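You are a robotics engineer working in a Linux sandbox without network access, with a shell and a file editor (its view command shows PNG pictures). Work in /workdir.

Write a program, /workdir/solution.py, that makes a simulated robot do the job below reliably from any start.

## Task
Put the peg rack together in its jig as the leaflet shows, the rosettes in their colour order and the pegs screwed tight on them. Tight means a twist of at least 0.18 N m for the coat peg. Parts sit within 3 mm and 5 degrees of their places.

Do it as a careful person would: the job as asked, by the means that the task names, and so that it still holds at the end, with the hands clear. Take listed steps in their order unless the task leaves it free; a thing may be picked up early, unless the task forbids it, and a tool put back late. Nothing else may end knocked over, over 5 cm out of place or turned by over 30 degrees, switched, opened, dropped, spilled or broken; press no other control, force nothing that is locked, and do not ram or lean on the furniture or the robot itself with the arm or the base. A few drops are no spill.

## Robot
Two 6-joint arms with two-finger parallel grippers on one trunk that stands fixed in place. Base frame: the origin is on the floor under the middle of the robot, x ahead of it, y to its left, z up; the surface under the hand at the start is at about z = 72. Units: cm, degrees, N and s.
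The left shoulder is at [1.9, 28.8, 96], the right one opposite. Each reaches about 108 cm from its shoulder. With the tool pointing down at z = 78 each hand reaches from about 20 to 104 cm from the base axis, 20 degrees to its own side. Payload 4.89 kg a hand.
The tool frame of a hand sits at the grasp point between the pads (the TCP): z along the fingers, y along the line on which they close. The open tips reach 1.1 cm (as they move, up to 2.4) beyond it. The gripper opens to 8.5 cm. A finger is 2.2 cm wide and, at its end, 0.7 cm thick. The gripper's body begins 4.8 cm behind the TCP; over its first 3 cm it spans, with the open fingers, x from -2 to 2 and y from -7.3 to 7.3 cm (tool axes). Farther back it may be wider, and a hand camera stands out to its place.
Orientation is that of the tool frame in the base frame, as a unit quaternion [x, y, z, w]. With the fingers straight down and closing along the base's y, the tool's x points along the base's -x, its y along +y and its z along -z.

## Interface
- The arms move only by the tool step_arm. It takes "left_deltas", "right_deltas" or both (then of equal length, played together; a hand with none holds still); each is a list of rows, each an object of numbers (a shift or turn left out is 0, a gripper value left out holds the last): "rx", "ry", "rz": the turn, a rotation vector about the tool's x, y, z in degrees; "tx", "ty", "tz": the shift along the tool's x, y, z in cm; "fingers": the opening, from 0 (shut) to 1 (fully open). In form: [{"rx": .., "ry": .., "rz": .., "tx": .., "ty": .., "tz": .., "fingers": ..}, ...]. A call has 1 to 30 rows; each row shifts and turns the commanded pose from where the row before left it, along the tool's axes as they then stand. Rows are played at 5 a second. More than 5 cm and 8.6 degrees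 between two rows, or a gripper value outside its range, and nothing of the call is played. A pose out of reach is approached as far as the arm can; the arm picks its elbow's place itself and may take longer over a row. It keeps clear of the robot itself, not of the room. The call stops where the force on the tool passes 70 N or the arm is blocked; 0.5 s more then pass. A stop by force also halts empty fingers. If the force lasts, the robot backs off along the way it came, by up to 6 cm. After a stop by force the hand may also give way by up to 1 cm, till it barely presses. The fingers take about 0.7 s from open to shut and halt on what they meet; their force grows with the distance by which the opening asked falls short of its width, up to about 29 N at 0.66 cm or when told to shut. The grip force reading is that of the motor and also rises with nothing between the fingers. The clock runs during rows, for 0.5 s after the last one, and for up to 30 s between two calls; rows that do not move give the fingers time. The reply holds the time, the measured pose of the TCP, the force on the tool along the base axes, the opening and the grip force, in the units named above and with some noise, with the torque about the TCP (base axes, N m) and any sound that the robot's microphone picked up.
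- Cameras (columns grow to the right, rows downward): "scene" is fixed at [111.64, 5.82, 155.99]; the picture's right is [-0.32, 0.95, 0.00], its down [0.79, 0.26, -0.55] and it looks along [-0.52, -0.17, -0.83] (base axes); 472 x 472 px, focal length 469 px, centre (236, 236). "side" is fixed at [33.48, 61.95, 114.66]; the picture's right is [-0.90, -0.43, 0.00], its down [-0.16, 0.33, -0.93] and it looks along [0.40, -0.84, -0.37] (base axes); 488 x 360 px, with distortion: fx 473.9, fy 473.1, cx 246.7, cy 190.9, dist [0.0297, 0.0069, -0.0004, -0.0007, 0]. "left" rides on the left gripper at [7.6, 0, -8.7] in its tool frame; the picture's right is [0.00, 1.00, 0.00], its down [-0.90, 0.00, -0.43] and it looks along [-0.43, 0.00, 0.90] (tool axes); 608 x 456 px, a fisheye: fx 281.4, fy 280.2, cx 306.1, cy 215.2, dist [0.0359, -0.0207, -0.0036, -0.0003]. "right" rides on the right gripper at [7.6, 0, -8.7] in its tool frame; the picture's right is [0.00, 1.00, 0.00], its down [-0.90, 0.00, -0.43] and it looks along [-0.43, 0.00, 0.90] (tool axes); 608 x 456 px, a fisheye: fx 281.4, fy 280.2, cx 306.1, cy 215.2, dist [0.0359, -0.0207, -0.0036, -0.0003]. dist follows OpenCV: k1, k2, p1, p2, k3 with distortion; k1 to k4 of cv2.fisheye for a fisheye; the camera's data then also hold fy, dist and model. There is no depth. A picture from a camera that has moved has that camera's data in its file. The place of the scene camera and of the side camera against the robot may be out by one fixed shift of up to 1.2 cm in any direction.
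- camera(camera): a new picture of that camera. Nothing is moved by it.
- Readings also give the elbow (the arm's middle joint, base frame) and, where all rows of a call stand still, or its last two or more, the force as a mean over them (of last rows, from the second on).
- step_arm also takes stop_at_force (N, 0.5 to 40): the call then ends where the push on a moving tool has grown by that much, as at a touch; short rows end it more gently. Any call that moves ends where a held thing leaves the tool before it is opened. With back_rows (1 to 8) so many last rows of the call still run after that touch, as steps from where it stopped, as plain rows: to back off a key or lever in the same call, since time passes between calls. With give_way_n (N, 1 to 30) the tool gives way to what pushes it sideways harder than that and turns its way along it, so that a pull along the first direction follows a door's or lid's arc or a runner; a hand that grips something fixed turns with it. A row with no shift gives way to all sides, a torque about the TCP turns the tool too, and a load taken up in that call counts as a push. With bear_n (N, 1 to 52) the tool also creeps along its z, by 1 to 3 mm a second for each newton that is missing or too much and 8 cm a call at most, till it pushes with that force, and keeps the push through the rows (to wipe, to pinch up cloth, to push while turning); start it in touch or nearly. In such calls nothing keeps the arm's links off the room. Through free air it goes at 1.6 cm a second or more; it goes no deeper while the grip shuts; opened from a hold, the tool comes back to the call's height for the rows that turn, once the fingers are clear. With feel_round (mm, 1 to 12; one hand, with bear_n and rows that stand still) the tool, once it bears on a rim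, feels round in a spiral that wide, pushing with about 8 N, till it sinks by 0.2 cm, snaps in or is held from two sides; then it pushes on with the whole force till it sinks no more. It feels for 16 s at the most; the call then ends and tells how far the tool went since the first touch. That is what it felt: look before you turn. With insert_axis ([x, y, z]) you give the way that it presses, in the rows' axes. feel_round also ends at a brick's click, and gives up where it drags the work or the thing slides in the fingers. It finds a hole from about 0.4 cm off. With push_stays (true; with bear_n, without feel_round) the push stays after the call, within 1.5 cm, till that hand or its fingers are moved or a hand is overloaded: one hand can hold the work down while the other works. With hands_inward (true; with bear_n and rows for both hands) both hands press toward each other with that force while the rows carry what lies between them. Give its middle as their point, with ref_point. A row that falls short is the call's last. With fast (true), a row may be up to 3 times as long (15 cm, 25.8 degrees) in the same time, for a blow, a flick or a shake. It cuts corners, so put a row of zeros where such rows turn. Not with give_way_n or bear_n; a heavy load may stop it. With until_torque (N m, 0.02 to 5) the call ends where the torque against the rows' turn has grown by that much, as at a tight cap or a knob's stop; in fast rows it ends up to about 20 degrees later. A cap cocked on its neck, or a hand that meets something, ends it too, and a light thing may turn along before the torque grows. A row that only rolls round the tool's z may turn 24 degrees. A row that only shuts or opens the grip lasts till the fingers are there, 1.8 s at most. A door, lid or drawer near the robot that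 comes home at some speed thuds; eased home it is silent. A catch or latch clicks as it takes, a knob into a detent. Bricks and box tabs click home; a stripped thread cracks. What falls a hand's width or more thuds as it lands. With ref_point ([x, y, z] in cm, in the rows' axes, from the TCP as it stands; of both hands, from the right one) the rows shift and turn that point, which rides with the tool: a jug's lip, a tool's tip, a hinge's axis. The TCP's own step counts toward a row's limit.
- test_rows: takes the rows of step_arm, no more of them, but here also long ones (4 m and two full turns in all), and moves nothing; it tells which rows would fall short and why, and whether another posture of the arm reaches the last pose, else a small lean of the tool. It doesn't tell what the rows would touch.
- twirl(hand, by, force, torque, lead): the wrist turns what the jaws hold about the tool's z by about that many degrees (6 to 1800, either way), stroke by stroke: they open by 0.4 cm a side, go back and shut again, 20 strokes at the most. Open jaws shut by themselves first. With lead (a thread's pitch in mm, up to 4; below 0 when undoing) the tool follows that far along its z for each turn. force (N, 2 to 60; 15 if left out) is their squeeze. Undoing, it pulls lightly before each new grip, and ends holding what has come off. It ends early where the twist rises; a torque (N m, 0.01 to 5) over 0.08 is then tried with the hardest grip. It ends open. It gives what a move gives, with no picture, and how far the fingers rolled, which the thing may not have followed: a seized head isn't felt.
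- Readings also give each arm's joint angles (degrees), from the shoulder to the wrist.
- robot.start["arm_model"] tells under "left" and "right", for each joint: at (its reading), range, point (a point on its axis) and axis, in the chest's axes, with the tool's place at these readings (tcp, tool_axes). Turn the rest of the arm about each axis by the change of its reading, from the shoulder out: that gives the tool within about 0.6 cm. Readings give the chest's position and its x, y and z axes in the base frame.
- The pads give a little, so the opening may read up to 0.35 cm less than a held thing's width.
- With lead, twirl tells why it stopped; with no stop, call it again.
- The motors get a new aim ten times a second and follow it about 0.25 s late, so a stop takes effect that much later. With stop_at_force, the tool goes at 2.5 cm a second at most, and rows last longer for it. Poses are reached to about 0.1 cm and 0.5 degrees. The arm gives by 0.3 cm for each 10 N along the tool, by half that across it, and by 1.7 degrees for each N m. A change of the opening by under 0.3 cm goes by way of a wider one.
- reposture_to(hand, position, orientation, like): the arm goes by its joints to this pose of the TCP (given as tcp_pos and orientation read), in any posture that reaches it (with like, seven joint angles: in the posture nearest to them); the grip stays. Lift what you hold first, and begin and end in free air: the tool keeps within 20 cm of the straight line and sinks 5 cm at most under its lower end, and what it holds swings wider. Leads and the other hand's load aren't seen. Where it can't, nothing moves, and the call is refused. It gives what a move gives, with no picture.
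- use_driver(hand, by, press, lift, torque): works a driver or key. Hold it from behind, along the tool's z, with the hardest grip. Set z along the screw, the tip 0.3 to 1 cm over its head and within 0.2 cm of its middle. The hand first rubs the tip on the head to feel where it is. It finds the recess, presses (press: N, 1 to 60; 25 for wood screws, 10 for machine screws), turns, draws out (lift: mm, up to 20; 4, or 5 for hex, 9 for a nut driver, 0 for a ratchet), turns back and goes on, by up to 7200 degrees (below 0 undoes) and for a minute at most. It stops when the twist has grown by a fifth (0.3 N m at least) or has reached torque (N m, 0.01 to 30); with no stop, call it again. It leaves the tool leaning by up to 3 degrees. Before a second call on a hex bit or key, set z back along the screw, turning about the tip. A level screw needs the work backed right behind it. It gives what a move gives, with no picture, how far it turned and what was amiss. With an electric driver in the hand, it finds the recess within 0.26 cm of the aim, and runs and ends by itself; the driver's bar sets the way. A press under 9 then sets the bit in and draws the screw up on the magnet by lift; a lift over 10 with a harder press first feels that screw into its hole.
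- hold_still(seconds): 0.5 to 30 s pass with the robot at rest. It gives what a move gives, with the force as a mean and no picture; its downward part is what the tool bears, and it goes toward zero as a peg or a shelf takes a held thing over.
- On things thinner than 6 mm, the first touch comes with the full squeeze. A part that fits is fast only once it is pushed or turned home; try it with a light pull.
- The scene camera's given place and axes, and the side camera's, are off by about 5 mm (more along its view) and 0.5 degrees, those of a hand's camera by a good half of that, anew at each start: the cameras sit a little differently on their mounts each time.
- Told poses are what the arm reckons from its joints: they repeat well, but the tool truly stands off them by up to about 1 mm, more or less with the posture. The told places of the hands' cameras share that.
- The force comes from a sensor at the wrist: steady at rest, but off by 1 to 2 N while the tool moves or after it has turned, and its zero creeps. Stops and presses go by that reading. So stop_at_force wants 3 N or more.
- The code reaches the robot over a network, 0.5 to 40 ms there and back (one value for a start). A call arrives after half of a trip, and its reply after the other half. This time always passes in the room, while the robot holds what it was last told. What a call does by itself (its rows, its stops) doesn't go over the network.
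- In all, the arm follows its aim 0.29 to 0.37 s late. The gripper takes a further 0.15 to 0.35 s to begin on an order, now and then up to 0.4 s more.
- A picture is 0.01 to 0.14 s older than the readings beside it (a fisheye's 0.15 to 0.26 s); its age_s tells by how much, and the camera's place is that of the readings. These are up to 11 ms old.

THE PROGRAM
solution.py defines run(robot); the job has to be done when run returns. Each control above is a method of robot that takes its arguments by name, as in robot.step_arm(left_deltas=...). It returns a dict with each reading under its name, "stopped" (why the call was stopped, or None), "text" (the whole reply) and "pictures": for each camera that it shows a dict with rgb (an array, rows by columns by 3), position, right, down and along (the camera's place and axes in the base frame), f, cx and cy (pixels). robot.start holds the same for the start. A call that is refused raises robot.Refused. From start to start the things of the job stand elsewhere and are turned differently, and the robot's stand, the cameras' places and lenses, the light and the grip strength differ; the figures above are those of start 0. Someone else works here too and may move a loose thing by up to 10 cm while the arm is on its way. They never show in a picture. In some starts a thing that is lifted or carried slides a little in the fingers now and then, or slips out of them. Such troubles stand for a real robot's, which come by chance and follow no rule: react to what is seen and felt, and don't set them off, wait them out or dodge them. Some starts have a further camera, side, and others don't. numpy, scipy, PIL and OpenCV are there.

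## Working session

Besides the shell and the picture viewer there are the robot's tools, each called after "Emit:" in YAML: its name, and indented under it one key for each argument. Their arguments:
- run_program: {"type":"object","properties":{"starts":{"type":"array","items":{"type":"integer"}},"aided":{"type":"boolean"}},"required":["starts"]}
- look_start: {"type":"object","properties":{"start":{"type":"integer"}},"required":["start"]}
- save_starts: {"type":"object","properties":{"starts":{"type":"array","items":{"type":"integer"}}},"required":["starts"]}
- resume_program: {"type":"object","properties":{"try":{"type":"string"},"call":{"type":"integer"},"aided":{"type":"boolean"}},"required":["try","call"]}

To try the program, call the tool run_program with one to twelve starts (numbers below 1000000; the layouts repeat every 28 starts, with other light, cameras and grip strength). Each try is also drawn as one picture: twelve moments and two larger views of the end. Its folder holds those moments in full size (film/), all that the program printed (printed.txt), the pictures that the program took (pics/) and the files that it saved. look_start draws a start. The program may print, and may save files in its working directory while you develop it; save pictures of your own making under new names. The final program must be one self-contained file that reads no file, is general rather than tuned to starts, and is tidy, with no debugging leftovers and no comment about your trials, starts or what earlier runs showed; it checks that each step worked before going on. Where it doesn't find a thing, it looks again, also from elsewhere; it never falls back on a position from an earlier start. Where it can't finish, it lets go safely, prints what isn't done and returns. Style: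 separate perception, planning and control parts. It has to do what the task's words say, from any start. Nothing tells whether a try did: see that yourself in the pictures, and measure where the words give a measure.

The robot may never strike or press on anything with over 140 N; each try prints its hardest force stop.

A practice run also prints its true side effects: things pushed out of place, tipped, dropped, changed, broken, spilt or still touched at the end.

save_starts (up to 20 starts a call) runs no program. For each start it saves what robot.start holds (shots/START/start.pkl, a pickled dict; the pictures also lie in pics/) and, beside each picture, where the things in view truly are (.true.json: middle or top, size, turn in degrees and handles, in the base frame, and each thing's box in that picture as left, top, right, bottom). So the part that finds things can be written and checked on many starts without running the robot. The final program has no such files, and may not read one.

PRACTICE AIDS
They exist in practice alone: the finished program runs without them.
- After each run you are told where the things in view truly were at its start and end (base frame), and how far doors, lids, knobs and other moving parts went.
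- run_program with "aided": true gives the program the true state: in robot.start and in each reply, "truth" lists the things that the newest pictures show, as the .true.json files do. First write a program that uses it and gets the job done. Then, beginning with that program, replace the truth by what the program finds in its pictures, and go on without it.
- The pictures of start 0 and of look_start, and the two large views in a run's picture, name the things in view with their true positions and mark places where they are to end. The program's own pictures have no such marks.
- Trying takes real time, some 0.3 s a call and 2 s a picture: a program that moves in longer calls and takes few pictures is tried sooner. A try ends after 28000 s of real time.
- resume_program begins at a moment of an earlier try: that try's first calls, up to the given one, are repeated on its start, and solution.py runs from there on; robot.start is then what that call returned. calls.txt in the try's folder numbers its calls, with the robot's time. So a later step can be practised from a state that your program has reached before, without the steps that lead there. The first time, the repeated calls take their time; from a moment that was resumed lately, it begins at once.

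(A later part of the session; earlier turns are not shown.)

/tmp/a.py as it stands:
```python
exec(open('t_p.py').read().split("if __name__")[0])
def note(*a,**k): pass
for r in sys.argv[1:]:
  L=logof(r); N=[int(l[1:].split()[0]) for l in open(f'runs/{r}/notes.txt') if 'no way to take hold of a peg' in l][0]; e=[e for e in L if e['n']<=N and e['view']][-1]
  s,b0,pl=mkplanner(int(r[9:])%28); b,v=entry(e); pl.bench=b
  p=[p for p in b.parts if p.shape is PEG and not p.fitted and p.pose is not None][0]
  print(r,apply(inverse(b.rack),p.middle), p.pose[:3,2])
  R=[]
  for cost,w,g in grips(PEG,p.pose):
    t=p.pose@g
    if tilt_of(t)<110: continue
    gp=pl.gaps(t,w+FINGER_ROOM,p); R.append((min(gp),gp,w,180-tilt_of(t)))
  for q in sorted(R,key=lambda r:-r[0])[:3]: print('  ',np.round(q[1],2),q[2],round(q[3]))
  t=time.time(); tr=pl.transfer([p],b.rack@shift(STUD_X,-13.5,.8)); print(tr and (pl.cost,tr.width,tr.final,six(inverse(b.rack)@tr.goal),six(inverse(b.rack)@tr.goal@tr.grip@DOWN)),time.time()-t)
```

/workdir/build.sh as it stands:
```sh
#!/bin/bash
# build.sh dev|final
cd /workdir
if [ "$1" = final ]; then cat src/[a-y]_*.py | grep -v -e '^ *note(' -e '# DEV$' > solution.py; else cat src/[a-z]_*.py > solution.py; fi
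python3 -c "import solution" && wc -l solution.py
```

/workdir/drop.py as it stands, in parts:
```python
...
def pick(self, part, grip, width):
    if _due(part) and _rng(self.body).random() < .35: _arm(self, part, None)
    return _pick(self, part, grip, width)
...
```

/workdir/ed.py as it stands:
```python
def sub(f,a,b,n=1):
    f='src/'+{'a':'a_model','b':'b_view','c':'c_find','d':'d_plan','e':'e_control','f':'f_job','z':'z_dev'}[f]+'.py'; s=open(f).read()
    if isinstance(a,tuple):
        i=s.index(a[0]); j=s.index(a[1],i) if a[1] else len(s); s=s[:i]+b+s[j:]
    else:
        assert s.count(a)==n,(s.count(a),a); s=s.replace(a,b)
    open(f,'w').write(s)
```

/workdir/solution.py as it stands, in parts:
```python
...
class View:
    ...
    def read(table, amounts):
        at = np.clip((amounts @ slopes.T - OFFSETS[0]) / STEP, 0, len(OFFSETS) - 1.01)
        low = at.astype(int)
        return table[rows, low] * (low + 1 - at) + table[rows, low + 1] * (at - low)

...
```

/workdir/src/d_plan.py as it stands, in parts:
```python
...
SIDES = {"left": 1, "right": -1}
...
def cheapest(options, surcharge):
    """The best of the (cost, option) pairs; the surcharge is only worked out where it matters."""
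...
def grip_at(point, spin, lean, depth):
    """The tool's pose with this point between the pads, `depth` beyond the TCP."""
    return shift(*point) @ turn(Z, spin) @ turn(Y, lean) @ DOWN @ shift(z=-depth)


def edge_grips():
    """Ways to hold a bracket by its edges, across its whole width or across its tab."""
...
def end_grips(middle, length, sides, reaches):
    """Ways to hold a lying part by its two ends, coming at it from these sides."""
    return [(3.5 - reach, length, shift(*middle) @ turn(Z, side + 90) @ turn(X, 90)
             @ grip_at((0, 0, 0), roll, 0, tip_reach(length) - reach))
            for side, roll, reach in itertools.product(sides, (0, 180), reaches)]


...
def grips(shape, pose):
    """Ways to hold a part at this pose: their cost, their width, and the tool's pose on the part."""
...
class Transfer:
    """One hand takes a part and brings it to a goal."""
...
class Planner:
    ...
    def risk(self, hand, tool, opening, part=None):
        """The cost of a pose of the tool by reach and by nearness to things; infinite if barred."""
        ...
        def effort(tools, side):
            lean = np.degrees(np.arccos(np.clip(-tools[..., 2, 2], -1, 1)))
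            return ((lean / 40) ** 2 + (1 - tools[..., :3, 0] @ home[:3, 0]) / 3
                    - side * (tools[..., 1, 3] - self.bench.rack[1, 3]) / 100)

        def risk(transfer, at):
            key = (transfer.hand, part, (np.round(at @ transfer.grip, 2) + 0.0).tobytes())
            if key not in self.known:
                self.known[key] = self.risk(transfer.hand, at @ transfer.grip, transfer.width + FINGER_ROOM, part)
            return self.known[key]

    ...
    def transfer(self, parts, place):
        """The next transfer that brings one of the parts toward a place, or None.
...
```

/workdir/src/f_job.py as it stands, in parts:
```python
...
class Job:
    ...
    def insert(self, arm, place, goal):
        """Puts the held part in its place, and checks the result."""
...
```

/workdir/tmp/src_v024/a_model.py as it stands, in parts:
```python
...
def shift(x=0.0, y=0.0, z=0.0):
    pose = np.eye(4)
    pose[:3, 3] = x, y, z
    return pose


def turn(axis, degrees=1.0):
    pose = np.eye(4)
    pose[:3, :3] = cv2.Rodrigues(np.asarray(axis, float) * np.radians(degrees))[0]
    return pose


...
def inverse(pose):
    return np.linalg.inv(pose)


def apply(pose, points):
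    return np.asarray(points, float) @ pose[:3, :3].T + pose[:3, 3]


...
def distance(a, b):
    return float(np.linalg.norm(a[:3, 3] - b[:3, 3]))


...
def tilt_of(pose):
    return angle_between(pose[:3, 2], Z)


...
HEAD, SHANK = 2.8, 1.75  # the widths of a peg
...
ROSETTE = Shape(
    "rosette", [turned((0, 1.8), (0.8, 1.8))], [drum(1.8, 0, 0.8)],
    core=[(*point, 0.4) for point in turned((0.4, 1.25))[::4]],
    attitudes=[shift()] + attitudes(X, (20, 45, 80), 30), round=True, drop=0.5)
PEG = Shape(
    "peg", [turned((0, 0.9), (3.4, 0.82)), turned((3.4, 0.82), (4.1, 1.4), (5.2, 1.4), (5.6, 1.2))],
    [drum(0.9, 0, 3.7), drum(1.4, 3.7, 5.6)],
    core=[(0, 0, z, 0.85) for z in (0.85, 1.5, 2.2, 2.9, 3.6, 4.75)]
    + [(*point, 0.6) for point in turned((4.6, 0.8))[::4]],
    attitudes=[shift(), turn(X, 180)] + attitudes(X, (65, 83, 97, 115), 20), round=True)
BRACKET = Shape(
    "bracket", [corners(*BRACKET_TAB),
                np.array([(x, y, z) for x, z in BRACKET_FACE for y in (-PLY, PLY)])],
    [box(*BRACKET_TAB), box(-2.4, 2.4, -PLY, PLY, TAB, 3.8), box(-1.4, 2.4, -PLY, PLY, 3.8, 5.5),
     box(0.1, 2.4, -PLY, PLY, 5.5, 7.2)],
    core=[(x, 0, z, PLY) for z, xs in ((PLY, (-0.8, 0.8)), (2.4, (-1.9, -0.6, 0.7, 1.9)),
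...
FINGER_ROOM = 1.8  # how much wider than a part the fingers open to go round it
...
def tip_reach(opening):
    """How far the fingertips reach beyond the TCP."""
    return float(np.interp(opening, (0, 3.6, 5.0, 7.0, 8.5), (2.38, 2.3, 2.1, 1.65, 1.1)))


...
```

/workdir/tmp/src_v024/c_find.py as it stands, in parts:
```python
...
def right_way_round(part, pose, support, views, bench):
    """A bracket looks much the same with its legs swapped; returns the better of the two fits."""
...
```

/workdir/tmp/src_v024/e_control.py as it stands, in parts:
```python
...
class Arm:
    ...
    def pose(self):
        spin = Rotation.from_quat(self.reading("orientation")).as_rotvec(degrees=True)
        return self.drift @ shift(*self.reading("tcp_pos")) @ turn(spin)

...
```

```bash
cd /workdir && cat > /tmp/e.py <<'E'
import sys; sys.path.insert(0,'.')
from ed import sub
sub('d',('def end_grips','def grips('),'''def end_grips():
    """Ways to hold a lying bracket by its tab and its top."""
    return [(3.5 - reach, BRACKET.height,
             shift(1.2, 0, BRACKET.height / 2) @ turn(Z, side) @ turn(X, 90)
             @ grip_at((0, 0, 0), roll, 0, tip_reach(BRACKET.height) - reach))
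            for side, roll, reach in itertools.product(range(0, 360, 15), (0, 180), (0.1, 0.35))]


def skew_grips(pose):
    """Ways to pick a fallen peg out of a narrow place, slantwise by its head or by its two ends."""
    found = []
    for spin, lean, reach in itertools.product(range(0, 360, 10), (0, 12, -12, 24, -24), (0.2, 0.6)):
        along = abs(grip_at((0, 0, 0), spin, lean, 0)[:3, 1] @ pose[:3, 2])
        if along < 0.72:
            cost, width, height = 4 + 2 * along, HEAD + 0.1, 4.75
        elif along > 0.88:
            cost, width, height = 12 - 8 * along, PEG.height * along + 2 * np.sqrt(1 - along ** 2), 2.8
        else:
            continue
        tool = grip_at(apply(pose, height * Z), spin, lean, tip_reach(width) - reach)
        found += [(cost - reach + abs(aside), width, inverse(pose) @ tool @ shift(aside))
                  for aside in (0, 0.4, -0.4)]
    return found


''')
sub('d','''        by_ends = end_grips((1.2, 0, 3.6), shape.height, range(0, 360, 15), (0.1, 0.35))
        return by_faces + edge_grips() + by_ends * (tilt_of(pose) > 45)''','''        return by_faces + edge_grips() + end_grips() * (tilt_of(pose) > 45)''')
sub('d',('        found += end_grips((0, 0, 2.8)','        found += skew'),'')
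sub('c','''    return right_way_round(part, *best, views, bench)
''','''    by_faces = abs(tool[:3, 1] @ part.pose[:3, 1]) > 0.9
    return right_way_round(part, *best, views, bench) if by_faces else best
''')
sub('d',('        def risk(transfer, at):','    def transfer('),'''        def risk(hand, tool, width):
            key = (hand, part, round(width, 1), (np.round(tool, 2) + 0.0).tobytes())
            if key not in self.known:
                self.known[key] = self.risk(hand, tool, width + FINGER_ROOM, part)
            return self.known[key]

        best = (np.inf, None)
        options = []
        for (cost, width, grip), (hand, side) in itertools.product(grips(shape, pose), SIDES.items()):
            taking = pose @ grip
            if goals and taking[2, 2] < -0.34 and not (final and shape.round and grip[2, 2] > -0.9998):
                cost += 2 * sum(np.abs(taking - tool).max() < 0.3 for tool in self.failed)
                facing = turn(Z, shape.round * np.degrees(np.arctan2(grip[0, 1], grip[1, 1])))
                ends = goal_poses @ facing
                totals = cost + effort(taking, side) + effort(ends @ grip, side) + goal_costs
                if shape is ROSETTE:  # rather kept as it was turned
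                    totals += np.linalg.norm(ends[:, :3, 0] - pose[:3, 0], axis=1)
                options.append((totals, ends, hand, width, grip))
        for totals, ends, hand, width, grip in sorted(options, key=lambda option: option[0].min()):
            if totals.min() >= best[0]:
                break
            cost, end = cheapest(zip(totals + risk(hand, pose @ grip, width), ends),
                                 lambda end: risk(hand, shift(z=shape.drop) @ end @ grip, width), best[0])
            if end is not None:
                best = (cost, Transfer(hand, part, grip, width, end, final))
        return best

''')
sub('d','''        goals = [(cost + distance(pose, goal) / 30, goal @ spin) for cost, goal in goals for spin in spins]
''','''        goal_costs = np.repeat([cost + distance(pose, goal) / 30 for cost, goal in goals], len(spins))
        goal_poses = np.array([goal @ spin for _, goal in goals for spin in spins])
''')
sub('d','''def cheapest(options, surcharge):''','''def cheapest(options, surcharge, limit=np.inf):''')
sub('d','''    best = (np.inf, None)
    for cost, option in sorted''','''    best = (limit, None)
    for cost, option in sorted''')
E
python3 /tmp/e.py; (python3 /tmp/a.py 024_start421 024_start424 > /tmp/m1 & python3 /tmp/a.py 024_start426 023_start416 > /tmp/m2; wait); cat /tmp/m1 /tmp/m2; python3 t_p.py 20 5 13
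```

```text
024_start421 [-8.85  7.44 -0.66] [-0.29  0.95  0.1 ]
   [0.93 0.91] 5.944077693996543 0
   [0.93 0.91] 5.944077693996543 0
   [0.71 0.98] 5.944077693996543 12
(np.float64(14.486991402407433), np.float64(5.944077693996543), False, array([ -8.72, -22.5 ,  -0.9 ,  57.23, -68.14, -64.68]), array([-11.37, -21.86,   0.62,  -9.3 ,   8.41,  73.94])) 90.32203674316406
024_start424 [-9.01 12.26 -0.85] [-0.24 -0.96  0.12]
   [0.75 0.93] 5.923836838865006 0
   [0.75 0.93] 5.923836838865006 0
   [0.73 1.06] 5.923836838865006 0
(np.float64(14.768821996157547), np.float64(5.923836838865006), False, array([ -8.72,  22.  ,  -0.9 ,  53.9 , -69.89, -60.93]), array([-11.33,  21.98,   0.78, -13.2 ,  -8.26, -64.07])) 114.8157570362091
024_start426 [-8.76  5.78 -0.68] [-0.35  0.93  0.11]
   [0.91 1.02] 5.943294524950028 0
   [0.91 1.02] 5.943294524950028 0
   [0.69 0.86] 5.943294524950028 12
(np.float64(14.446970058576582), np.float64(5.943294524950028), False, array([ -8.72, -22.5 ,  -0.9 ,  54.62, -69.53, -61.73]), array([-11.36, -21.84,   0.61, -11.24,   8.48,  70.67])) 23.458218574523926
023_start416 [  7.48 -14.99  -0.07] [-0.07  1.   -0.07]
   [0.16 0.21] 5.770170911827955 12
   [0.16 0.21] 5.770170911827955 12
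   [0.12 0.6 ] 5.770170911827955 12
(np.float64(14.65714543037889), np.float64(5.770170911827955), False, array([ -8.72, -22.5 ,  -0.9 ,  53.65, -70.02, -60.64]), array([-11.2 , -22.44,   1.14,   5.86,   9.54,  85.02])) 220.1953990459442
L 20 [83.5 -8. ]
  blue rosette 5.7 left False [-5 27  1  0  0  0] [ 1 10  2  0  0  0] 4.1
  green rosette 5.6 left False [  7  27   1   0   0 -30] [  1  10   2   0   0 -30] 4.2
  peg 7.0 right False [  5 -37   0  10 -10  90] [ -7 -25   3  36  63 -52] 2.5
  shelf 3.6 right True [ 10  -4   6  19  19 -89] [  4  -4   6  19  19 -89] 1.2
L 5 [73.5 -3. ]
  peg 7.8 right False [ -6 -36   0  20 -20  88] [ -7 -25   3  18  68 -26] 1.1
L 13 [83.5 -3. ]
  blue rosette 5.6 left False [-5 27  1  0  0  0] [1 3 2 0 0 0] 4.7
  peg 4.1 right False [-11 -22   4   0   0   0] [ -8 -10   4   0   0   0] 14.0
  peg 7.7 right False [ 12 -37   0   9  -9  90] [ -7 -25   3  36  63 -52] 3.1
  shelf 4.5 right True [ 10  -5   6  28  28 -87] [  4  -5   6  28  28 -87] 1.4
```

```bash
cd /workdir && cat > /tmp/e.py <<'E'
import sys; sys.path.insert(0,'.')
from ed import sub
sub('d','''        found += skew_grips(pose)
''','')
sub('d','''        best = (np.inf, None)
        options = []
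        for (cost, width, grip), (hand, side) in itertools.product(grips(shape, pose), SIDES.items()):''','''        ways, options, best = grips(shape, pose), [], (np.inf, None)
        if shape is PEG and any(tilt_of(goal) > 45 for _, goal in goals):
            ways += skew_grips(pose)
        for (cost, width, grip), (hand, side) in itertools.product(ways, SIDES.items()):''')
E
python3 /tmp/e.py; python3 -m cProfile -s cumtime /tmp/a.py 024_start424 | head -32 | cut -c1-150
```

```text
024_start424 [-9.01 12.26 -0.85] [-0.24 -0.96  0.12]
   [-0.27 -0.4 ] 1.75 13
   [-0.27 -0.4 ] 1.75 13
   [-0.29 -0.43] 2.8 3
(np.float64(14.768821996157547), np.float64(5.923836838865006), False, array([ -8.72,  22.  ,  -0.9 ,  53.9 , -69.89, -60.93]), array([-11.33,  21.98,
         14008971 function calls (13993752 primitive calls) in 19.486 seconds

   Ordered by: cumulative time

   ncalls  tottime  percall  cumtime  percall filename:lineno(function)
    410/1    0.007    0.000   19.532   19.532 {built-in method builtins.exec}
        1    0.003    0.003   19.532   19.532 a.py:1(<module>)
        1    0.009    0.009   18.547   18.547 d_plan.py:263(transfer)
       36    0.227    0.006   18.525    0.515 d_plan.py:223(_best)
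     7393    0.027    0.000   17.370    0.002 d_plan.py:235(risk)
     6870    0.042    0.000   17.295    0.003 d_plan.py:208(risk)
     7050    0.037    0.000   13.865    0.002 d_plan.py:197(gaps)
    21528    5.598    0.000   13.230    0.001 d_plan.py:80(clearance)
     2522    0.024    0.000   11.622    0.005 d_plan.py:91(cheapest)
     4871    0.017    0.000   11.448    0.002 d_plan.py:258(<lambda>)
  1327509    3.792    0.000    3.792    0.000 {method 'reduce' of 'numpy.ufunc' objects}
     1218    0.190    0.000    3.542    0.003 d_plan.py:32(solve)
   135546    1.610    0.000    2.953    0.000 a_model.py:108(gap)
   135546    0.055    0.000    1.833    0.000 {method 'all' of 'numpy.ndarray' objects}
   137482    0.034    0.000    1.780    0.000 _methods.py:66(_all)
   698076    0.362    0.000    1.671    0.000 fromnumeric.py:2589(all)
    10375    0.510    0.000    1.624    0.000 d_plan.py:23(forward)
   699044    0.574    0.000    1.312    0.000 fromnumeric.py:89(_wrapreduction_any_all)
    30085    0.344    0.000    1.135    0.000 numeric.py:1556(cross)
       57    0.003    0.000    1.029    0.018 __init__.py:1(<module>)
    10030    0.025    0.000    0.963    0.000 a_model.py:82(swing)
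    95458    0.260    0.000    0.893    0.000 a_model.py:33(turn)
```

```bash
cd /workdir && (python3 t_mc.py peg 0 20 > /tmp/m1 & python3 t_mc.py peg 20 40 > /tmp/m2; wait); cat /tmp/m1 /tmp/m2 | grep -c ^ok; grep -h FAIL /tmp/m1 /tmp/m2; (python3 t_mc.py bracket 0 8 > /tmp/m1 & python3 t_mc.py rosette 0 10 > /tmp/m2; wait); cat /tmp/m1 /tmp/m2 | grep -c ^ok; grep -h FAIL /tmp/m1 /tmp/m2; rm -rf tmp/src_v025 && cp -r src tmp/src_v025 && ./build.sh dev && sed 's/WHICH/{"rosette": 0, "peg": 3}/; s/random() < .35/random() < .0/' drop.py >> solution.py && python3 -c "import solution"
```

```text
40
17
FAIL 8 L20 [ 6.9 5.6 -0.3] z[ 0.7 -0. 0.7] up[0.6 0.2 0.7] none 2s
1942 solution.py
```

Emit:
run_program:
  starts: [424,426,431,432,433,434]
  aided: true

```text
start 424: the program ran to its end; ended at 734 s after 350 calls; force stops 0; side effects: none; picture: runs/025_start424/film.png
truly, at the start (base frame, cm): red rosette middle [79.5, 29.0, 74.3], turned -90.0 degrees; yellow rosette middle [67.5, 29.0, 74.3], turned -90.0 degrees; green rosette middle [85.5, 29.0, 74.3], turned -90.0 degrees; blue rosette middle [73.5, 29.0, 74.3], turned -90.0 degrees; shelf bracket middle [66.5, 11.0, 76.5], turned -90.0 degrees; shelf bracket middle [66.5, 2.0, 76.5], turned -90.0 degrees; shelf bracket middle [66.5, -7.0, 76.5], turned -90.0 degrees; rack shelf middle [88.3, 2.0, 77.1], turned -90.0 degrees; coat peg middle [63.5, -20.7, 75.7], turned -72.0 degrees; coat peg middle [74.8, -21.2, 75.7], turned -153.0 degrees; coat peg middle [84.4, -24.8, 75.7], turned 16.0 degrees; coat peg middle [88.8, -34.6, 74.8], turned 70.0 degrees; rack back middle [78.5, 2.0, 74.7], turned -90.0 degrees; rack jig middle [76.5, 2.0, 73.3], turned -90.0 degrees
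truly, at the end (base frame, cm): red rosette middle [75.7, 15.5, 75.1], turned -91.0 degrees; yellow rosette middle [75.7, 7.4, 75.1], turned -91.0 degrees; green rosette middle [75.8, -3.5, 75.1], turned -89.0 degrees; blue rosette middle [75.7, -11.5, 75.1], turned -91.0 degrees; shelf bracket middle [66.5, 11.0, 76.5], turned -90.0 degrees; shelf bracket middle [66.5, 2.0, 76.5], turned -90.0 degrees; shelf bracket middle [66.5, -7.0, 76.5], turned -90.0 degrees; rack shelf middle [88.3, 2.0, 77.1], turned -90.0 degrees; coat peg middle [75.7, 15.5, 78.3], turned -58.0 degrees; coat peg middle [75.7, -11.5, 78.3], turned -22.0 degrees; coat peg middle [75.7, -3.5, 78.3], turned 44.0 degrees; coat peg middle [75.7, 7.5, 78.3], turned 54.0 degrees; sanding block middle [90.0, 41.5, 73.5], turned -2.0 degrees; small scrubbing brush middle [89.5, 49.3, 73.7], turned 2.0 degrees; tin of wax middle [90.5, -48.0, 74.0], turned -90.0 degrees; rack back middle [78.5, 2.0, 74.7], turned -90.0 degrees
truly, parts that move: mist button slides from 0 (shut) to 5 (open) mm: -0 at the start, -0 to -0 on the way, -0 at the end; spray cleaner trigger turns from 0 (shut) to 20 (open) degrees: -0 at the start, -0 to -0 on the way, -0 at the end
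Trouble: the peg slipped out of the fingers.
A peg is screwed on with 0.28 N m.
Trouble: the peg slipped out of the fingers.
Trouble: the peg slipped out of the fingers.
A peg is screwed on with 0.28 N m.
A peg is screwed on with 0.28 N m.
Trouble: the peg has slid too far in the fingers.
A peg is screwed on with 0.28 N m.
The rack is assembled.
MB 281 cpu 119 clock 734.2 pics 80

start 426: the program ran to its end; ended at 583 s after 299 calls; force stops 0; side effects: none; picture: runs/025_start426/film.png
truly, at the start (base frame, cm): red rosette middle [64.5, 34.0, 74.3], turned -90.0 degrees; yellow rosette middle [52.5, 34.0, 74.3], turned -90.0 degrees; green rosette middle [70.5, 34.0, 74.3], turned -90.0 degrees; blue rosette middle [58.5, 34.0, 74.3], turned -90.0 degrees; shelf bracket middle [51.5, 16.0, 76.5], turned -90.0 degrees; shelf bracket middle [51.5, 7.0, 76.5], turned -90.0 degrees; shelf bracket middle [51.5, -2.0, 76.5], turned -90.0 degrees; rack shelf middle [73.3, 7.0, 77.1], turned -90.0 degrees; coat peg middle [47.8, -25.8, 74.8], turned -118.0 degrees; coat peg middle [55.1, -19.5, 75.7], turned -105.0 degrees; coat peg middle [48.3, -13.7, 75.7], turned 28.0 degrees; coat peg middle [71.9, -24.0, 75.7], turned 38.0 degrees; rack back middle [63.5, 7.0, 74.7], turned -90.0 degrees; rack jig middle [61.5, 7.0, 73.3], turned -90.0 degrees; sanding block middle [75.0, 46.5, 73.5], turned -2.0 degrees; small scrubbing brush middle [74.5, 54.3, 73.7], turned 2.0 degrees
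truly, at the end (base frame, cm): red rosette middle [60.8, 20.5, 75.1], turned -90.0 degrees; yellow rosette middle [60.8, 12.5, 75.1], turned -90.0 degrees; green rosette middle [60.8, 1.5, 75.1], turned -92.0 degrees; blue rosette middle [60.7, -6.5, 75.1], turned -92.0 degrees; shelf bracket middle [51.5, 16.0, 76.5], turned -90.0 degrees; shelf bracket middle [51.5, 7.0, 76.5], turned -90.0 degrees; shelf bracket middle [51.5, -2.0, 76.5], turned -90.0 degrees; rack shelf middle [73.3, 7.0, 77.1], turned -90.0 degrees; coat peg middle [60.7, 1.5, 78.3], turned -135.0 degrees; coat peg middle [60.8, 20.5, 78.3], turned -114.0 degrees; coat peg middle [60.7, -6.5, 78.3], turned 96.0 degrees; coat peg middle [60.7, 12.5, 78.3], turned 27.0 degrees; sanding block middle [75.0, 46.5, 73.5], turned -2.0 degrees; small scrubbing brush middle [74.5, 54.3, 73.7], turned 2.0 degrees; tin of wax middle [75.5, -43.0, 74.0], turned -90.0 degrees; rack back middle [63.5, 7.0, 74.7], turned -90.0 degrees
truly, parts that move: mist button slides from 0 (shut) to 5 (open) mm: -0 at the start, -0 to -0 on the way, -0 at the end
Trouble: the peg slipped out of the fingers.
Trouble: the peg slipped out of the fingers.
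A peg is screwed on with 0.28 N m.
Trouble: the peg slipped out of the fingers.
A peg is screwed on with 0.28 N m.
A peg is screwed on with 0.26 N m.
A peg is screwed on with 0.28 N m.
The rack is assembled.
MB 288 cpu 76 clock 582.5 pics 65

start 431: the program ran to its end; ended at 693 s after 362 calls; force stops 0; side effects: none; picture: runs/025_start431/film.png
truly, at the start (base frame, cm): red rosette middle [69.5, 29.0, 74.3], turned -90.0 degrees; yellow rosette middle [57.5, 29.0, 74.3], turned -90.0 degrees; green rosette middle [75.5, 29.0, 74.3], turned -90.0 degrees; blue rosette middle [63.5, 29.0, 74.3], turned -90.0 degrees; shelf bracket middle [56.5, 11.0, 76.5], turned -90.0 degrees; shelf bracket middle [56.5, 2.0, 76.5], turned -90.0 degrees; shelf bracket middle [56.5, -7.0, 76.5], turned -90.0 degrees; rack shelf middle [78.3, 2.0, 77.1], turned -90.0 degrees; coat peg middle [75.9, -26.3, 75.7], turned -1.0 degrees; coat peg middle [59.2, -32.8, 73.2], turned 12.0 degrees; coat peg middle [65.3, -22.4, 75.7], turned -70.0 degrees; coat peg middle [78.4, -21.5, 75.7], turned -46.0 degrees; rack back middle [68.5, 2.0, 74.7], turned -90.0 degrees; rack jig middle [66.5, 2.0, 73.3], turned -90.0 degrees; sanding block middle [80.0, 41.5, 73.5], turned -2.0 degrees; small scrubbing brush middle [79.5, 49.3, 73.7], turned 2.0 degrees
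truly, at the end (base frame, cm): red rosette middle [65.7, 15.6, 75.1], turned -91.0 degrees; yellow rosette middle [65.7, 7.6, 75.1], turned -106.0 degrees; green rosette middle [65.7, -3.5, 75.1], turned -91.0 degrees; blue rosette middle [65.7, -11.4, 75.1], turned -90.0 degrees; shelf bracket middle [56.5, 11.0, 76.5], turned -90.0 degrees; shelf bracket middle [56.5, 2.0, 76.5], turned -90.0 degrees; shelf bracket middle [56.5, -7.0, 76.5], turned -90.0 degrees; rack shelf middle [78.3, 2.0, 77.1], turned -90.0 degrees; coat peg middle [65.7, 7.5, 78.3], turned 47.0 degrees; coat peg middle [65.7, -3.5, 78.3], turned -40.0 degrees; coat peg middle [65.7, 15.5, 78.3], turned 104.0 degrees; coat peg middle [65.7, -11.5, 78.3], turned -49.0 degrees; sanding block middle [80.0, 41.5, 73.5], turned -2.0 degrees; small scrubbing brush middle [79.5, 49.3, 73.7], turned 2.0 degrees; tin of wax middle [80.5, -48.0, 74.0], turned -90.0 degrees; rack back middle [68.5, 2.0, 74.7], turned -90.0 degrees
truly, parts that move: mist button slides from 0 (shut) to 5 (open) mm: -0 at the start, -0 to -0 on the way, -0 at the end
Trouble: the peg slipped out of the fingers.
Trouble: the peg slipped out of the fingers.
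Trouble: the peg slipped out of the fingers.
A peg is screwed on with 0.26 N m.
A peg is screwed on with 0.28 N m.
A peg is screwed on with 0.28 N m.
A peg is screwed on with 0.28 N m.
The rack is assembled.
MB 291 cpu 81 clock 692.6 pics 83

start 432: the program ran to its end; ended at 683 s after 342 calls; force stops 0; side effects: none; picture: runs/025_start432/film.png
truly, at the start (base frame, cm): red rosette middle [64.5, 29.0, 74.3], turned -90.0 degrees; yellow rosette middle [52.5, 29.0, 74.3], turned -90.0 degrees; green rosette middle [70.5, 29.0, 74.3], turned -90.0 degrees; blue rosette middle [58.5, 29.0, 74.3], turned -90.0 degrees; shelf bracket middle [51.5, 11.0, 76.5], turned -90.0 degrees; shelf bracket middle [51.5, 2.0, 76.5], turned -90.0 degrees; shelf bracket middle [51.5, -7.0, 76.5], turned -90.0 degrees; rack shelf middle [73.3, 2.0, 77.1], turned -90.0 degrees; coat peg middle [44.9, -32.6, 73.2], turned 0.0 degrees; coat peg middle [51.4, -19.8, 75.7], turned -100.0 degrees; coat peg middle [47.1, 0.2, 74.8], turned 81.0 degrees; coat peg middle [72.4, -29.3, 75.7], turned -154.0 degrees; sanding block middle [75.0, 41.5, 73.5], turned -2.0 degrees; small scrubbing brush middle [74.5, 49.3, 73.7], turned 2.0 degrees; sponge middle [74.5, 57.2, 73.6]; tin of wax middle [75.5, -48.0, 74.0], turned -90.0 degrees
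truly, at the end (base frame, cm): red rosette middle [60.7, 15.5, 75.1], turned -92.0 degrees; yellow rosette middle [60.7, 7.4, 75.1], turned -93.0 degrees; green rosette middle [60.7, -3.6, 75.1], turned -91.0 degrees; blue rosette middle [60.6, -11.5, 75.1], turned -89.0 degrees; shelf bracket middle [51.5, 11.0, 76.5], turned -90.0 degrees; shelf bracket middle [51.5, 2.0, 76.5], turned -90.0 degrees; shelf bracket middle [51.5, -7.0, 76.5], turned -90.0 degrees; rack shelf middle [73.3, 2.0, 77.1], turned -90.0 degrees; coat peg middle [60.7, -3.5, 78.3], turned -36.0 degrees; coat peg middle [60.7, 15.5, 78.3], turned -112.0 degrees; coat peg middle [60.7, 7.5, 78.3], turned 98.0 degrees; coat peg middle [60.7, -11.5, 78.3], turned 132.0 degrees; sanding block middle [75.0, 41.5, 73.5], turned -2.0 degrees; small scrubbing brush middle [74.5, 49.3, 73.7], turned 2.0 degrees; tin of wax middle [75.5, -48.0, 74.0], turned -90.0 degrees; rack back middle [63.5, 2.0, 74.7], turned -90.0 degrees
truly, parts that move: mist button slides from 0 (shut) to 5 (open) mm: -0 at the start, -0 to -0 on the way, -0 at the end
Trouble: the peg slipped out of the fingers.
Trouble: the peg slipped out of the fingers.
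A peg is screwed on with 0.24 N m.
Trouble: the peg slipped out of the fingers.
A peg is screwed on with 0.22 N m.
A peg is screwed on with 0.24 N m.
A peg is screwed on with 0.26 N m.
The rack is assembled.
MB 282 cpu 67 clock 683.3 pics 67

start 433: the program ran to its end; ended at 754 s after 364 calls; force stops 0; side effects: none; picture: runs/025_start433/film.png
truly, at the start (base frame, cm): red rosette middle [84.5, 24.0, 74.3], turned -90.0 degrees; yellow rosette middle [72.5, 24.0, 74.3], turned -90.0 degrees; green rosette middle [90.5, 24.0, 74.3], turned -90.0 degrees; blue rosette middle [78.5, 24.0, 74.3], turned -90.0 degrees; shelf bracket middle [71.5, 6.0, 76.5], turned -90.0 degrees; shelf bracket middle [71.5, -3.0, 76.5], turned -90.0 degrees; shelf bracket middle [71.5, -12.0, 76.5], turned -90.0 degrees; rack shelf middle [93.3, -3.0, 77.1], turned -90.0 degrees; coat peg middle [71.3, -33.4, 75.7], turned -14.0 degrees; coat peg middle [72.8, -25.3, 75.7], turned 80.0 degrees; coat peg middle [95.6, -37.9, 73.2], turned 1.0 degrees; coat peg middle [94.0, -27.4, 75.7], turned 143.0 degrees; rack back middle [83.5, -3.0, 74.7], turned -90.0 degrees; rack jig middle [81.5, -3.0, 73.3], turned -90.0 degrees; tin of wax middle [95.5, -53.0, 74.0], turned -90.0 degrees
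truly, at the end (base frame, cm): red rosette middle [80.7, 10.4, 75.1], turned -91.0 degrees; yellow rosette middle [80.7, 2.4, 75.1], turned -90.0 degrees; green rosette middle [80.7, -8.6, 75.1], turned -91.0 degrees; blue rosette middle [80.7, -16.6, 75.1], turned -90.0 degrees; shelf bracket middle [71.5, 6.0, 76.5], turned -90.0 degrees; shelf bracket middle [71.5, -3.0, 76.5], turned -90.0 degrees; shelf bracket middle [71.5, -12.0, 76.5], turned -90.0 degrees; rack shelf middle [93.3, -3.0, 77.1], turned -90.0 degrees; coat peg middle [80.7, -8.6, 78.3], turned -51.0 degrees; coat peg middle [80.7, 10.4, 78.3], turned 69.0 degrees; coat peg middle [80.7, -16.6, 78.3], turned 130.0 degrees; coat peg middle [80.7, 2.4, 78.3], turned -171.0 degrees; sanding block middle [95.0, 36.5, 73.5], turned -2.0 degrees; small scrubbing brush middle [94.5, 44.3, 73.7], turned 2.0 degrees; tin of wax middle [95.5, -53.0, 74.0], turned -90.0 degrees; rack back middle [83.5, -3.1, 74.7], turned -90.0 degrees
truly, parts that move: spray cleaner trigger turns from 0 (shut) to 20 (open) degrees: -0 at the start, -0 to -0 on the way, -0 at the end
Trouble: the peg slipped out of the fingers.
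A peg is screwed on with 0.28 N m.
Trouble: the peg slipped out of the fingers.
Trouble: the peg slipped out of the fingers.
A peg is screwed on with 0.28 N m.
A peg is screwed on with 0.28 N m.
A peg is screwed on with 0.28 N m.
The rack is assembled.
MB 286 cpu 122 clock 754.2 pics 82

start 434: the program ran to its end; ended at 827 s after 429 calls; force stops 0; side effects: none; picture: runs/025_start434/film.png
truly, at the start (base frame, cm): red rosette middle [74.5, 39.0, 74.3], turned -90.0 degrees; yellow rosette middle [62.5, 39.0, 74.3], turned -90.0 degrees; green rosette middle [80.5, 39.0, 74.3], turned -90.0 degrees; blue rosette middle [68.5, 39.0, 74.3], turned -90.0 degrees; shelf bracket middle [61.5, 21.0, 76.5], turned -90.0 degrees; shelf bracket middle [61.5, 12.0, 76.5], turned -90.0 degrees; shelf bracket middle [61.5, 3.0, 76.5], turned -90.0 degrees; rack shelf middle [83.3, 12.0, 77.1], turned -90.0 degrees; coat peg middle [82.5, -15.2, 75.7], turned -14.0 degrees; coat peg middle [72.5, -16.6, 75.7], turned 10.0 degrees; coat peg middle [58.3, 4.7, 75.7], turned 4.0 degrees; coat peg middle [82.1, -23.8, 74.8], turned -85.0 degrees; rack back middle [73.5, 12.0, 74.7], turned -90.0 degrees; rack jig middle [71.5, 12.0, 73.3], turned -90.0 degrees; sanding block middle [85.0, 51.5, 73.5], turned -2.0 degrees; small scrubbing brush middle [84.5, 59.3, 73.7], turned 2.0 degrees
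truly, at the end (base frame, cm): red rosette middle [70.7, 25.4, 75.1], turned -91.0 degrees; yellow rosette middle [70.7, 17.3, 75.1], turned -91.0 degrees; green rosette middle [70.7, 6.4, 75.1], turned -90.0 degrees; blue rosette middle [70.7, -1.6, 75.1], turned -90.0 degrees; shelf bracket middle [61.5, 21.0, 76.5], turned -90.0 degrees; shelf bracket middle [61.5, 12.0, 76.5], turned -90.0 degrees; shelf bracket middle [61.5, 3.0, 76.5], turned -90.0 degrees; rack shelf middle [83.3, 12.0, 77.1], turned -90.0 degrees; coat peg middle [70.7, -1.6, 78.3], turned 47.0 degrees; coat peg middle [70.7, 6.4, 78.3], turned 169.0 degrees; coat peg middle [70.7, 17.4, 78.3], turned 97.0 degrees; coat peg middle [70.7, 25.4, 78.3], turned -99.0 degrees; sanding block middle [85.0, 51.5, 73.5], turned -2.0 degrees; small scrubbing brush middle [84.5, 59.3, 73.7], turned 2.0 degrees; tin of wax middle [85.5, -38.0, 74.0], turned -90.0 degrees; rack back middle [73.5, 11.9, 74.7], turned -90.0 degrees
Trouble: the peg slipped out of the fingers.
Trouble: the peg slipped out of the fingers.
Trouble: the peg slipped out of the fingers.
A peg is screwed on with 0.28 N m.
Trouble: the peg does not show in the fingers as it should.
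A peg is screwed on with 0.28 N m.
Trouble: the peg is not where it was.
A peg is screwed on with 0.28 N m.
A peg is screwed on with 0.28 N m.
The rack is assembled.
MB 308 cpu 146 clock 827.0 pics 114
```

```bash
cd /workdir; cat ovr.py; for r in 023_start410 023_start415 024_start420 024_start423 025_start432 025_start433; do python3 ovr.py $r; done; ./build.sh final; awk 'length>100{n++} length>110{m++} END{print n, m}' solution.py; python3 - <<'E'
import ast,re,collections
s=open('/workdir/solution.py').read(); t=ast.parse(s)
c=collections.Counter(re.findall(r'[A-Za-z_]\w*',re.sub(r'""".*?"""|#[^\n]*','',s,flags=re.S)))
names=set()
for n in ast.walk(t):
    if isinstance(n,(ast.FunctionDef,ast.ClassDef)): names.add(n.name)
    if isinstance(n,ast.Name) and isinstance(n.ctx,ast.Store): names.add(n.id)
    if isinstance(n,ast.Attribute) and isinstance(n.ctx,ast.Store): names.add(n.attr)
    if isinstance(n,ast.alias): names.add(n.asname or n.name)
print('once:',[n for n in names if c[n]==1])
for f in ast.walk(t):
    if isinstance(f,ast.FunctionDef):
        st={n.id for n in ast.walk(f) if isinstance(n,ast.Name) and isinstance(n.ctx,ast.Store)}|{a.arg for a in f.args.args}
        ld={n.id for n in ast.walk(f) if isinstance(n,ast.Name) and isinstance(n.ctx,ast.Load)}
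        if st-ld-{'_','self'}: print(f.name,st-ld)
        if f.end_lineno-f.lineno>32: print('long',f.name,f.end_lineno-f.lineno)
E
awk 'length>100{print FILENAME":"FNR": "$0}' src/[a-f]_*.py | grep -v ' note(' | sed 's/src.//; s/_[a-z]*.py//' 
```

```text
import pickle,sys,re,numpy as np,glob
for run in sorted(sum([glob.glob(f'runs/{a}*') for a in sys.argv[1:]],[])):
    try: L=pickle.load(open(f'{run}/log.pkl','rb'))
    except Exception: continue
    N=open(f'{run}/notes.txt').read().split('\n')
    T=[(int(re.match(r'\[(\d+)',l)[1]),float(l.split()[4])) for l in N if '] tighten' in l]
    G=[float(l.split()[5]) for l in N if '] regrip' in l]
    looks=[e for e in L if e['tag']=='look' and e['truth']]
    out=[]
    for a,b in zip(looks,looks[1:]):
        t=[x for n,x in T if a['n']<n<b['n']]
        if not t: continue
        tool=[m[0] for m in a['arms'].values() if m[4] is not None]
        if not tool: continue
        def y(e):
            P=[p for p in e['truth'] if p['name']=='coat peg' and np.linalg.norm(p['centre'][:2]-tool[0][:2,3])<1.5]
            return P[0]['yaw'] if P else np.nan
        out.append(f"{(y(a)-y(b)+180)%360-180:.0f}:{np.mean(t):.2f}/{max(t):.2f}/{len(t)}")
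    print(run[5:],round(np.median(G),1) if G else '',*out)
023_start410 25.9 16:0.06/0.22/4 17:0.08/0.24/3 16:0.06/0.22/4 16:0.06/0.22/4
023_start415 21.8 18:0.08/0.24/3 18:0.08/0.24/3 18:0.08/0.24/3 15:0.13/0.26/2
024_start420 19.8 16:0.04/0.20/5 14:0.13/0.26/2 17:0.06/0.22/4 17:0.06/0.22/4
024_start423 27.6 16:0.13/0.26/2 20:0.08/0.24/3 13:0.13/0.26/2 16:0.13/0.26/2
025_start432 24.9 17:0.08/0.24/3 16:0.06/0.22/4 17:0.08/0.24/3 13:0.13/0.26/2
025_start433 23.6 14:0.28/0.28/1 16:0.28/0.28/1 14:0.28/0.28/1 15:0.28/0.28/1
1872 solution.py
55 3
once: ['__str__', 'run']
long _best 38
a:262:     fingers = [box(-HALF_FINGER, HALF_FINGER, s * pad, s * (pad + 0.8), tip - 3.9, tip) for s in (1, -1)]
b:71:         strongest = blur(cv2.dilate(np.sqrt(products[..., 0] + products[..., 2]), np.ones((7, 7))), 1)
b:117:     """Points on the shape's outline as the eye sees it, anticlockwise, and its direction at each."""
c:57:         """Whether this support confirms the part. A faint one may be shadow, and is doubted once."""
c:149:         for view, (loose, (pose, rectangle, z, colour)) in itertools.product(views, enumerate(faces)):
c:152:             seen = view.shows(points, solids) & (np.linalg.norm(points - view.pose[:3, 3], axis=1) < 45)
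c:173: ROOM = lattice(np.arange(-23, 31, CELL), np.arange(-56, 52, CELL), np.arange(TABLE_Z + 0.3, 8, CELL))
c:195:         return cells[tuple(np.moveaxis(np.clip(index, 0, np.array(cells.shape) - 1), -1, 0))].mean(1)
c:205:         rest = spots + Z * (bench.ground(spots[:, None] + inner) + radii - inner[:, 2]).max(1)[:, None]
c:223:     """Fits a part that no hand holds. The long shelf shows its turns about all but its length well."""
c:226:     return fit_outline(part.shape, part.colour, pose, views, bench.solids(but=[part]), spread, frame)
c:282:         swapped, as_swapped = fit_outline(BRACKET, part.colour, swapped, views, bench.solids(but=[part]),
c:283:                                           (0.5, 0.05, 0.5, 1, 8, 1), swapped @ shift(z=BRACKET.height / 2))
c:292:     fit = fit_outline(part.shape, part.colour, pose, views, bench.solids(but=[part]), (0.1, 0.1, 0.15, 1, 1, 1))
c:363:     """Gives the shelf its pose, if the views show it in its groove, or standing or leaning near it."""
c:386:                 + [(0, y, z) for y in (SHEET[2] + margin, SHEET[3] - margin) for z in range(2, 20, 3)])
c:402:     pose, support = fit_outline(LEAFLET, "paper", pose, views, bench.solids(), (0.7, 0.7, 0, 0, 0, 3))
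d:43:             rates = np.hstack([np.radians(np.cross(axes, pose[:3, 3] - points)), axes @ across])[:-1]
d:109:     for face, roll, lean, reach in itertools.product((0, 180), (0, 180), range(0, 136, 15), (0.15, 0.35, 0.8)):
d:130:     for spin, lean, reach in itertools.product(range(0, 360, 10), (0, 12, -12, 24, -24), (0.2, 0.6)):
d:135:             cost, width, height = 12 - 8 * along, PEG.height * along + 2 * np.sqrt(1 - along ** 2), 2.8
d:145:     """Ways to hold a part at this pose: their cost, their width, and the tool's pose on the part."""
d:153:                 for y in (0, 2.6, -2.6, 4, -4, 6, -6) for spin in (90, -90) for lean in range(-48, 49, 12)]
d:159:         ways = itertools.product(range(0, 360, 15), (0, 20, -20, 35, -35), depths[:1 if shape is PEG else 3])
d:160:         return [(depth - depths[0] + abs(lean) / 30, width, grip_at((0, 0, height), spin, lean, depth))
d:198:         """How near the fingers come to the jig, and how near the hand comes to anything otherwise."""
d:202:         return clearance(fingers, jig), min(clearance(fingers, things), clearance(rest, things + jig) - 0.2)
d:206:         return min(self.gaps(tool, opening, part)) > -0.15 and self.chains[hand].solve(tool) is not None
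d:227:         goal_costs = np.repeat([cost + distance(pose, goal) / 30 for cost, goal in goals], len(spins))
d:246:             if goals and taking[2, 2] < -0.34 and not (final and shape.round and grip[2, 2] > -0.9998):
d:258:                                  lambda end: risk(hand, shift(z=shape.drop) @ end @ grip, width), best[0])
d:287:             spots = [shift(x, y, PLATE_Z + height) @ turn(Z, yaw) @ turn(X, tilt) @ shift(z=-shape.height / 2)
d:293:             spots = [shift(BRACKET_GROOVE_X, y, PLATE_Z) @ turn(Z, yaw) for y in (0, 9, -9) for yaw in (90, -90)]
d:358:         return max((self.standby(hand, [tool], max(x - back, PLATE[0])) for back in (0, 5, 12)), key=merit)
e:9: TWISTS = (0.28, 0.26, 0.24, 0.22, 0.2, TIGHT)  # tried in turn, as a weak grip slips at the higher ones
e:75:         return [dict(zip(("tx", "ty", "tz", "rx", "ry", "rz"), map(float, (*s[:3, 3], *turn_vector(s)))))
f:9:            [(-14, 13, 15, 0), (-13, 24, 14, -40), (-2, 40, 20, 0), (9, 22, 20, -40), (3, 13, 16, 0)])
f:37:         """Whether a part at this pose sits here, as far as pictures can tell; a peg may be loose."""
f:41:         return (apart < 1.0 and turned_by < 15) if self.shape is PEG else (apart < 0.4 and turned_by < 6)
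f:122:                 self.body.play({hand: arm.rows(between(arm.pose, shift(0, 6 * SIDES[hand], 3) @ arm.pose, 3))
f:136:         fits = {arm: fit_jig(own, self.bench, (0.35, 0.35, 0.35, 0.5, 0.5, 0.5), (0.8, 0.8, 0, 0, 0, 1.2))
f:168:         _, choice = cheapest(spots, lambda spot: self.planner.risk(spot[0], shift(z=2) @ spot[1], 0))
f:217:         stations = [self.planner.viewpoint(arm.hand, x + dx, y + dy, height) for dx, dy in ROUND_A_SPOT]
f:237:         """Looks for parts that have got lost and for the wanted ones; returns those of them found."""
f:256:             pose, support = fit_outline(LEAFLET, "paper", leaflet.pose, [view], [], (0.4, 0.4, 0, 0, 0, 1))
f:258:             order = read_colour_order(view, pose if (support or 0) > CLEARLY_SEEN[LEAFLET] else leaflet.pose)
f:266:         """Sees from both hands how the held part sits in the fingers; returns how far it has slid."""
f:273:         slid = np.linalg.norm(apply(pose, part.shape.skin) - apply(part.pose, part.shape.skin), axis=1).max()
f:288:             pose, support = refit(part, part.pose, [view, self.look(self.other(arm))], self.bench, 0.2)
f:300:         """Carries the held part to just over its goal, allowing for how it has slid in the fingers."""
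f:313:         """Stands the held part on a free spot, or in its groove, and sees where it has come to rest."""
f:422:         raise Trouble(f"the {place.shape.name} could not be {'found' if vain_searches else 'fitted'}")
f:428:         self.bench.parts += ([Part(SHELF, "wood"), leaflet] + [Part(BRACKET, "ply") for _ in BRACKET_YS]
f:429:                              + [Part(PEG, "peg") for _ in STUD_YS] + [Part(ROSETTE, hue) for hue in HUES])
f:443:             + [Place(PEG, "peg", rack @ shift(STUD_X, y, ROSETTE.height), STUD_TOP - ROSETTE.height - THREAD)
```

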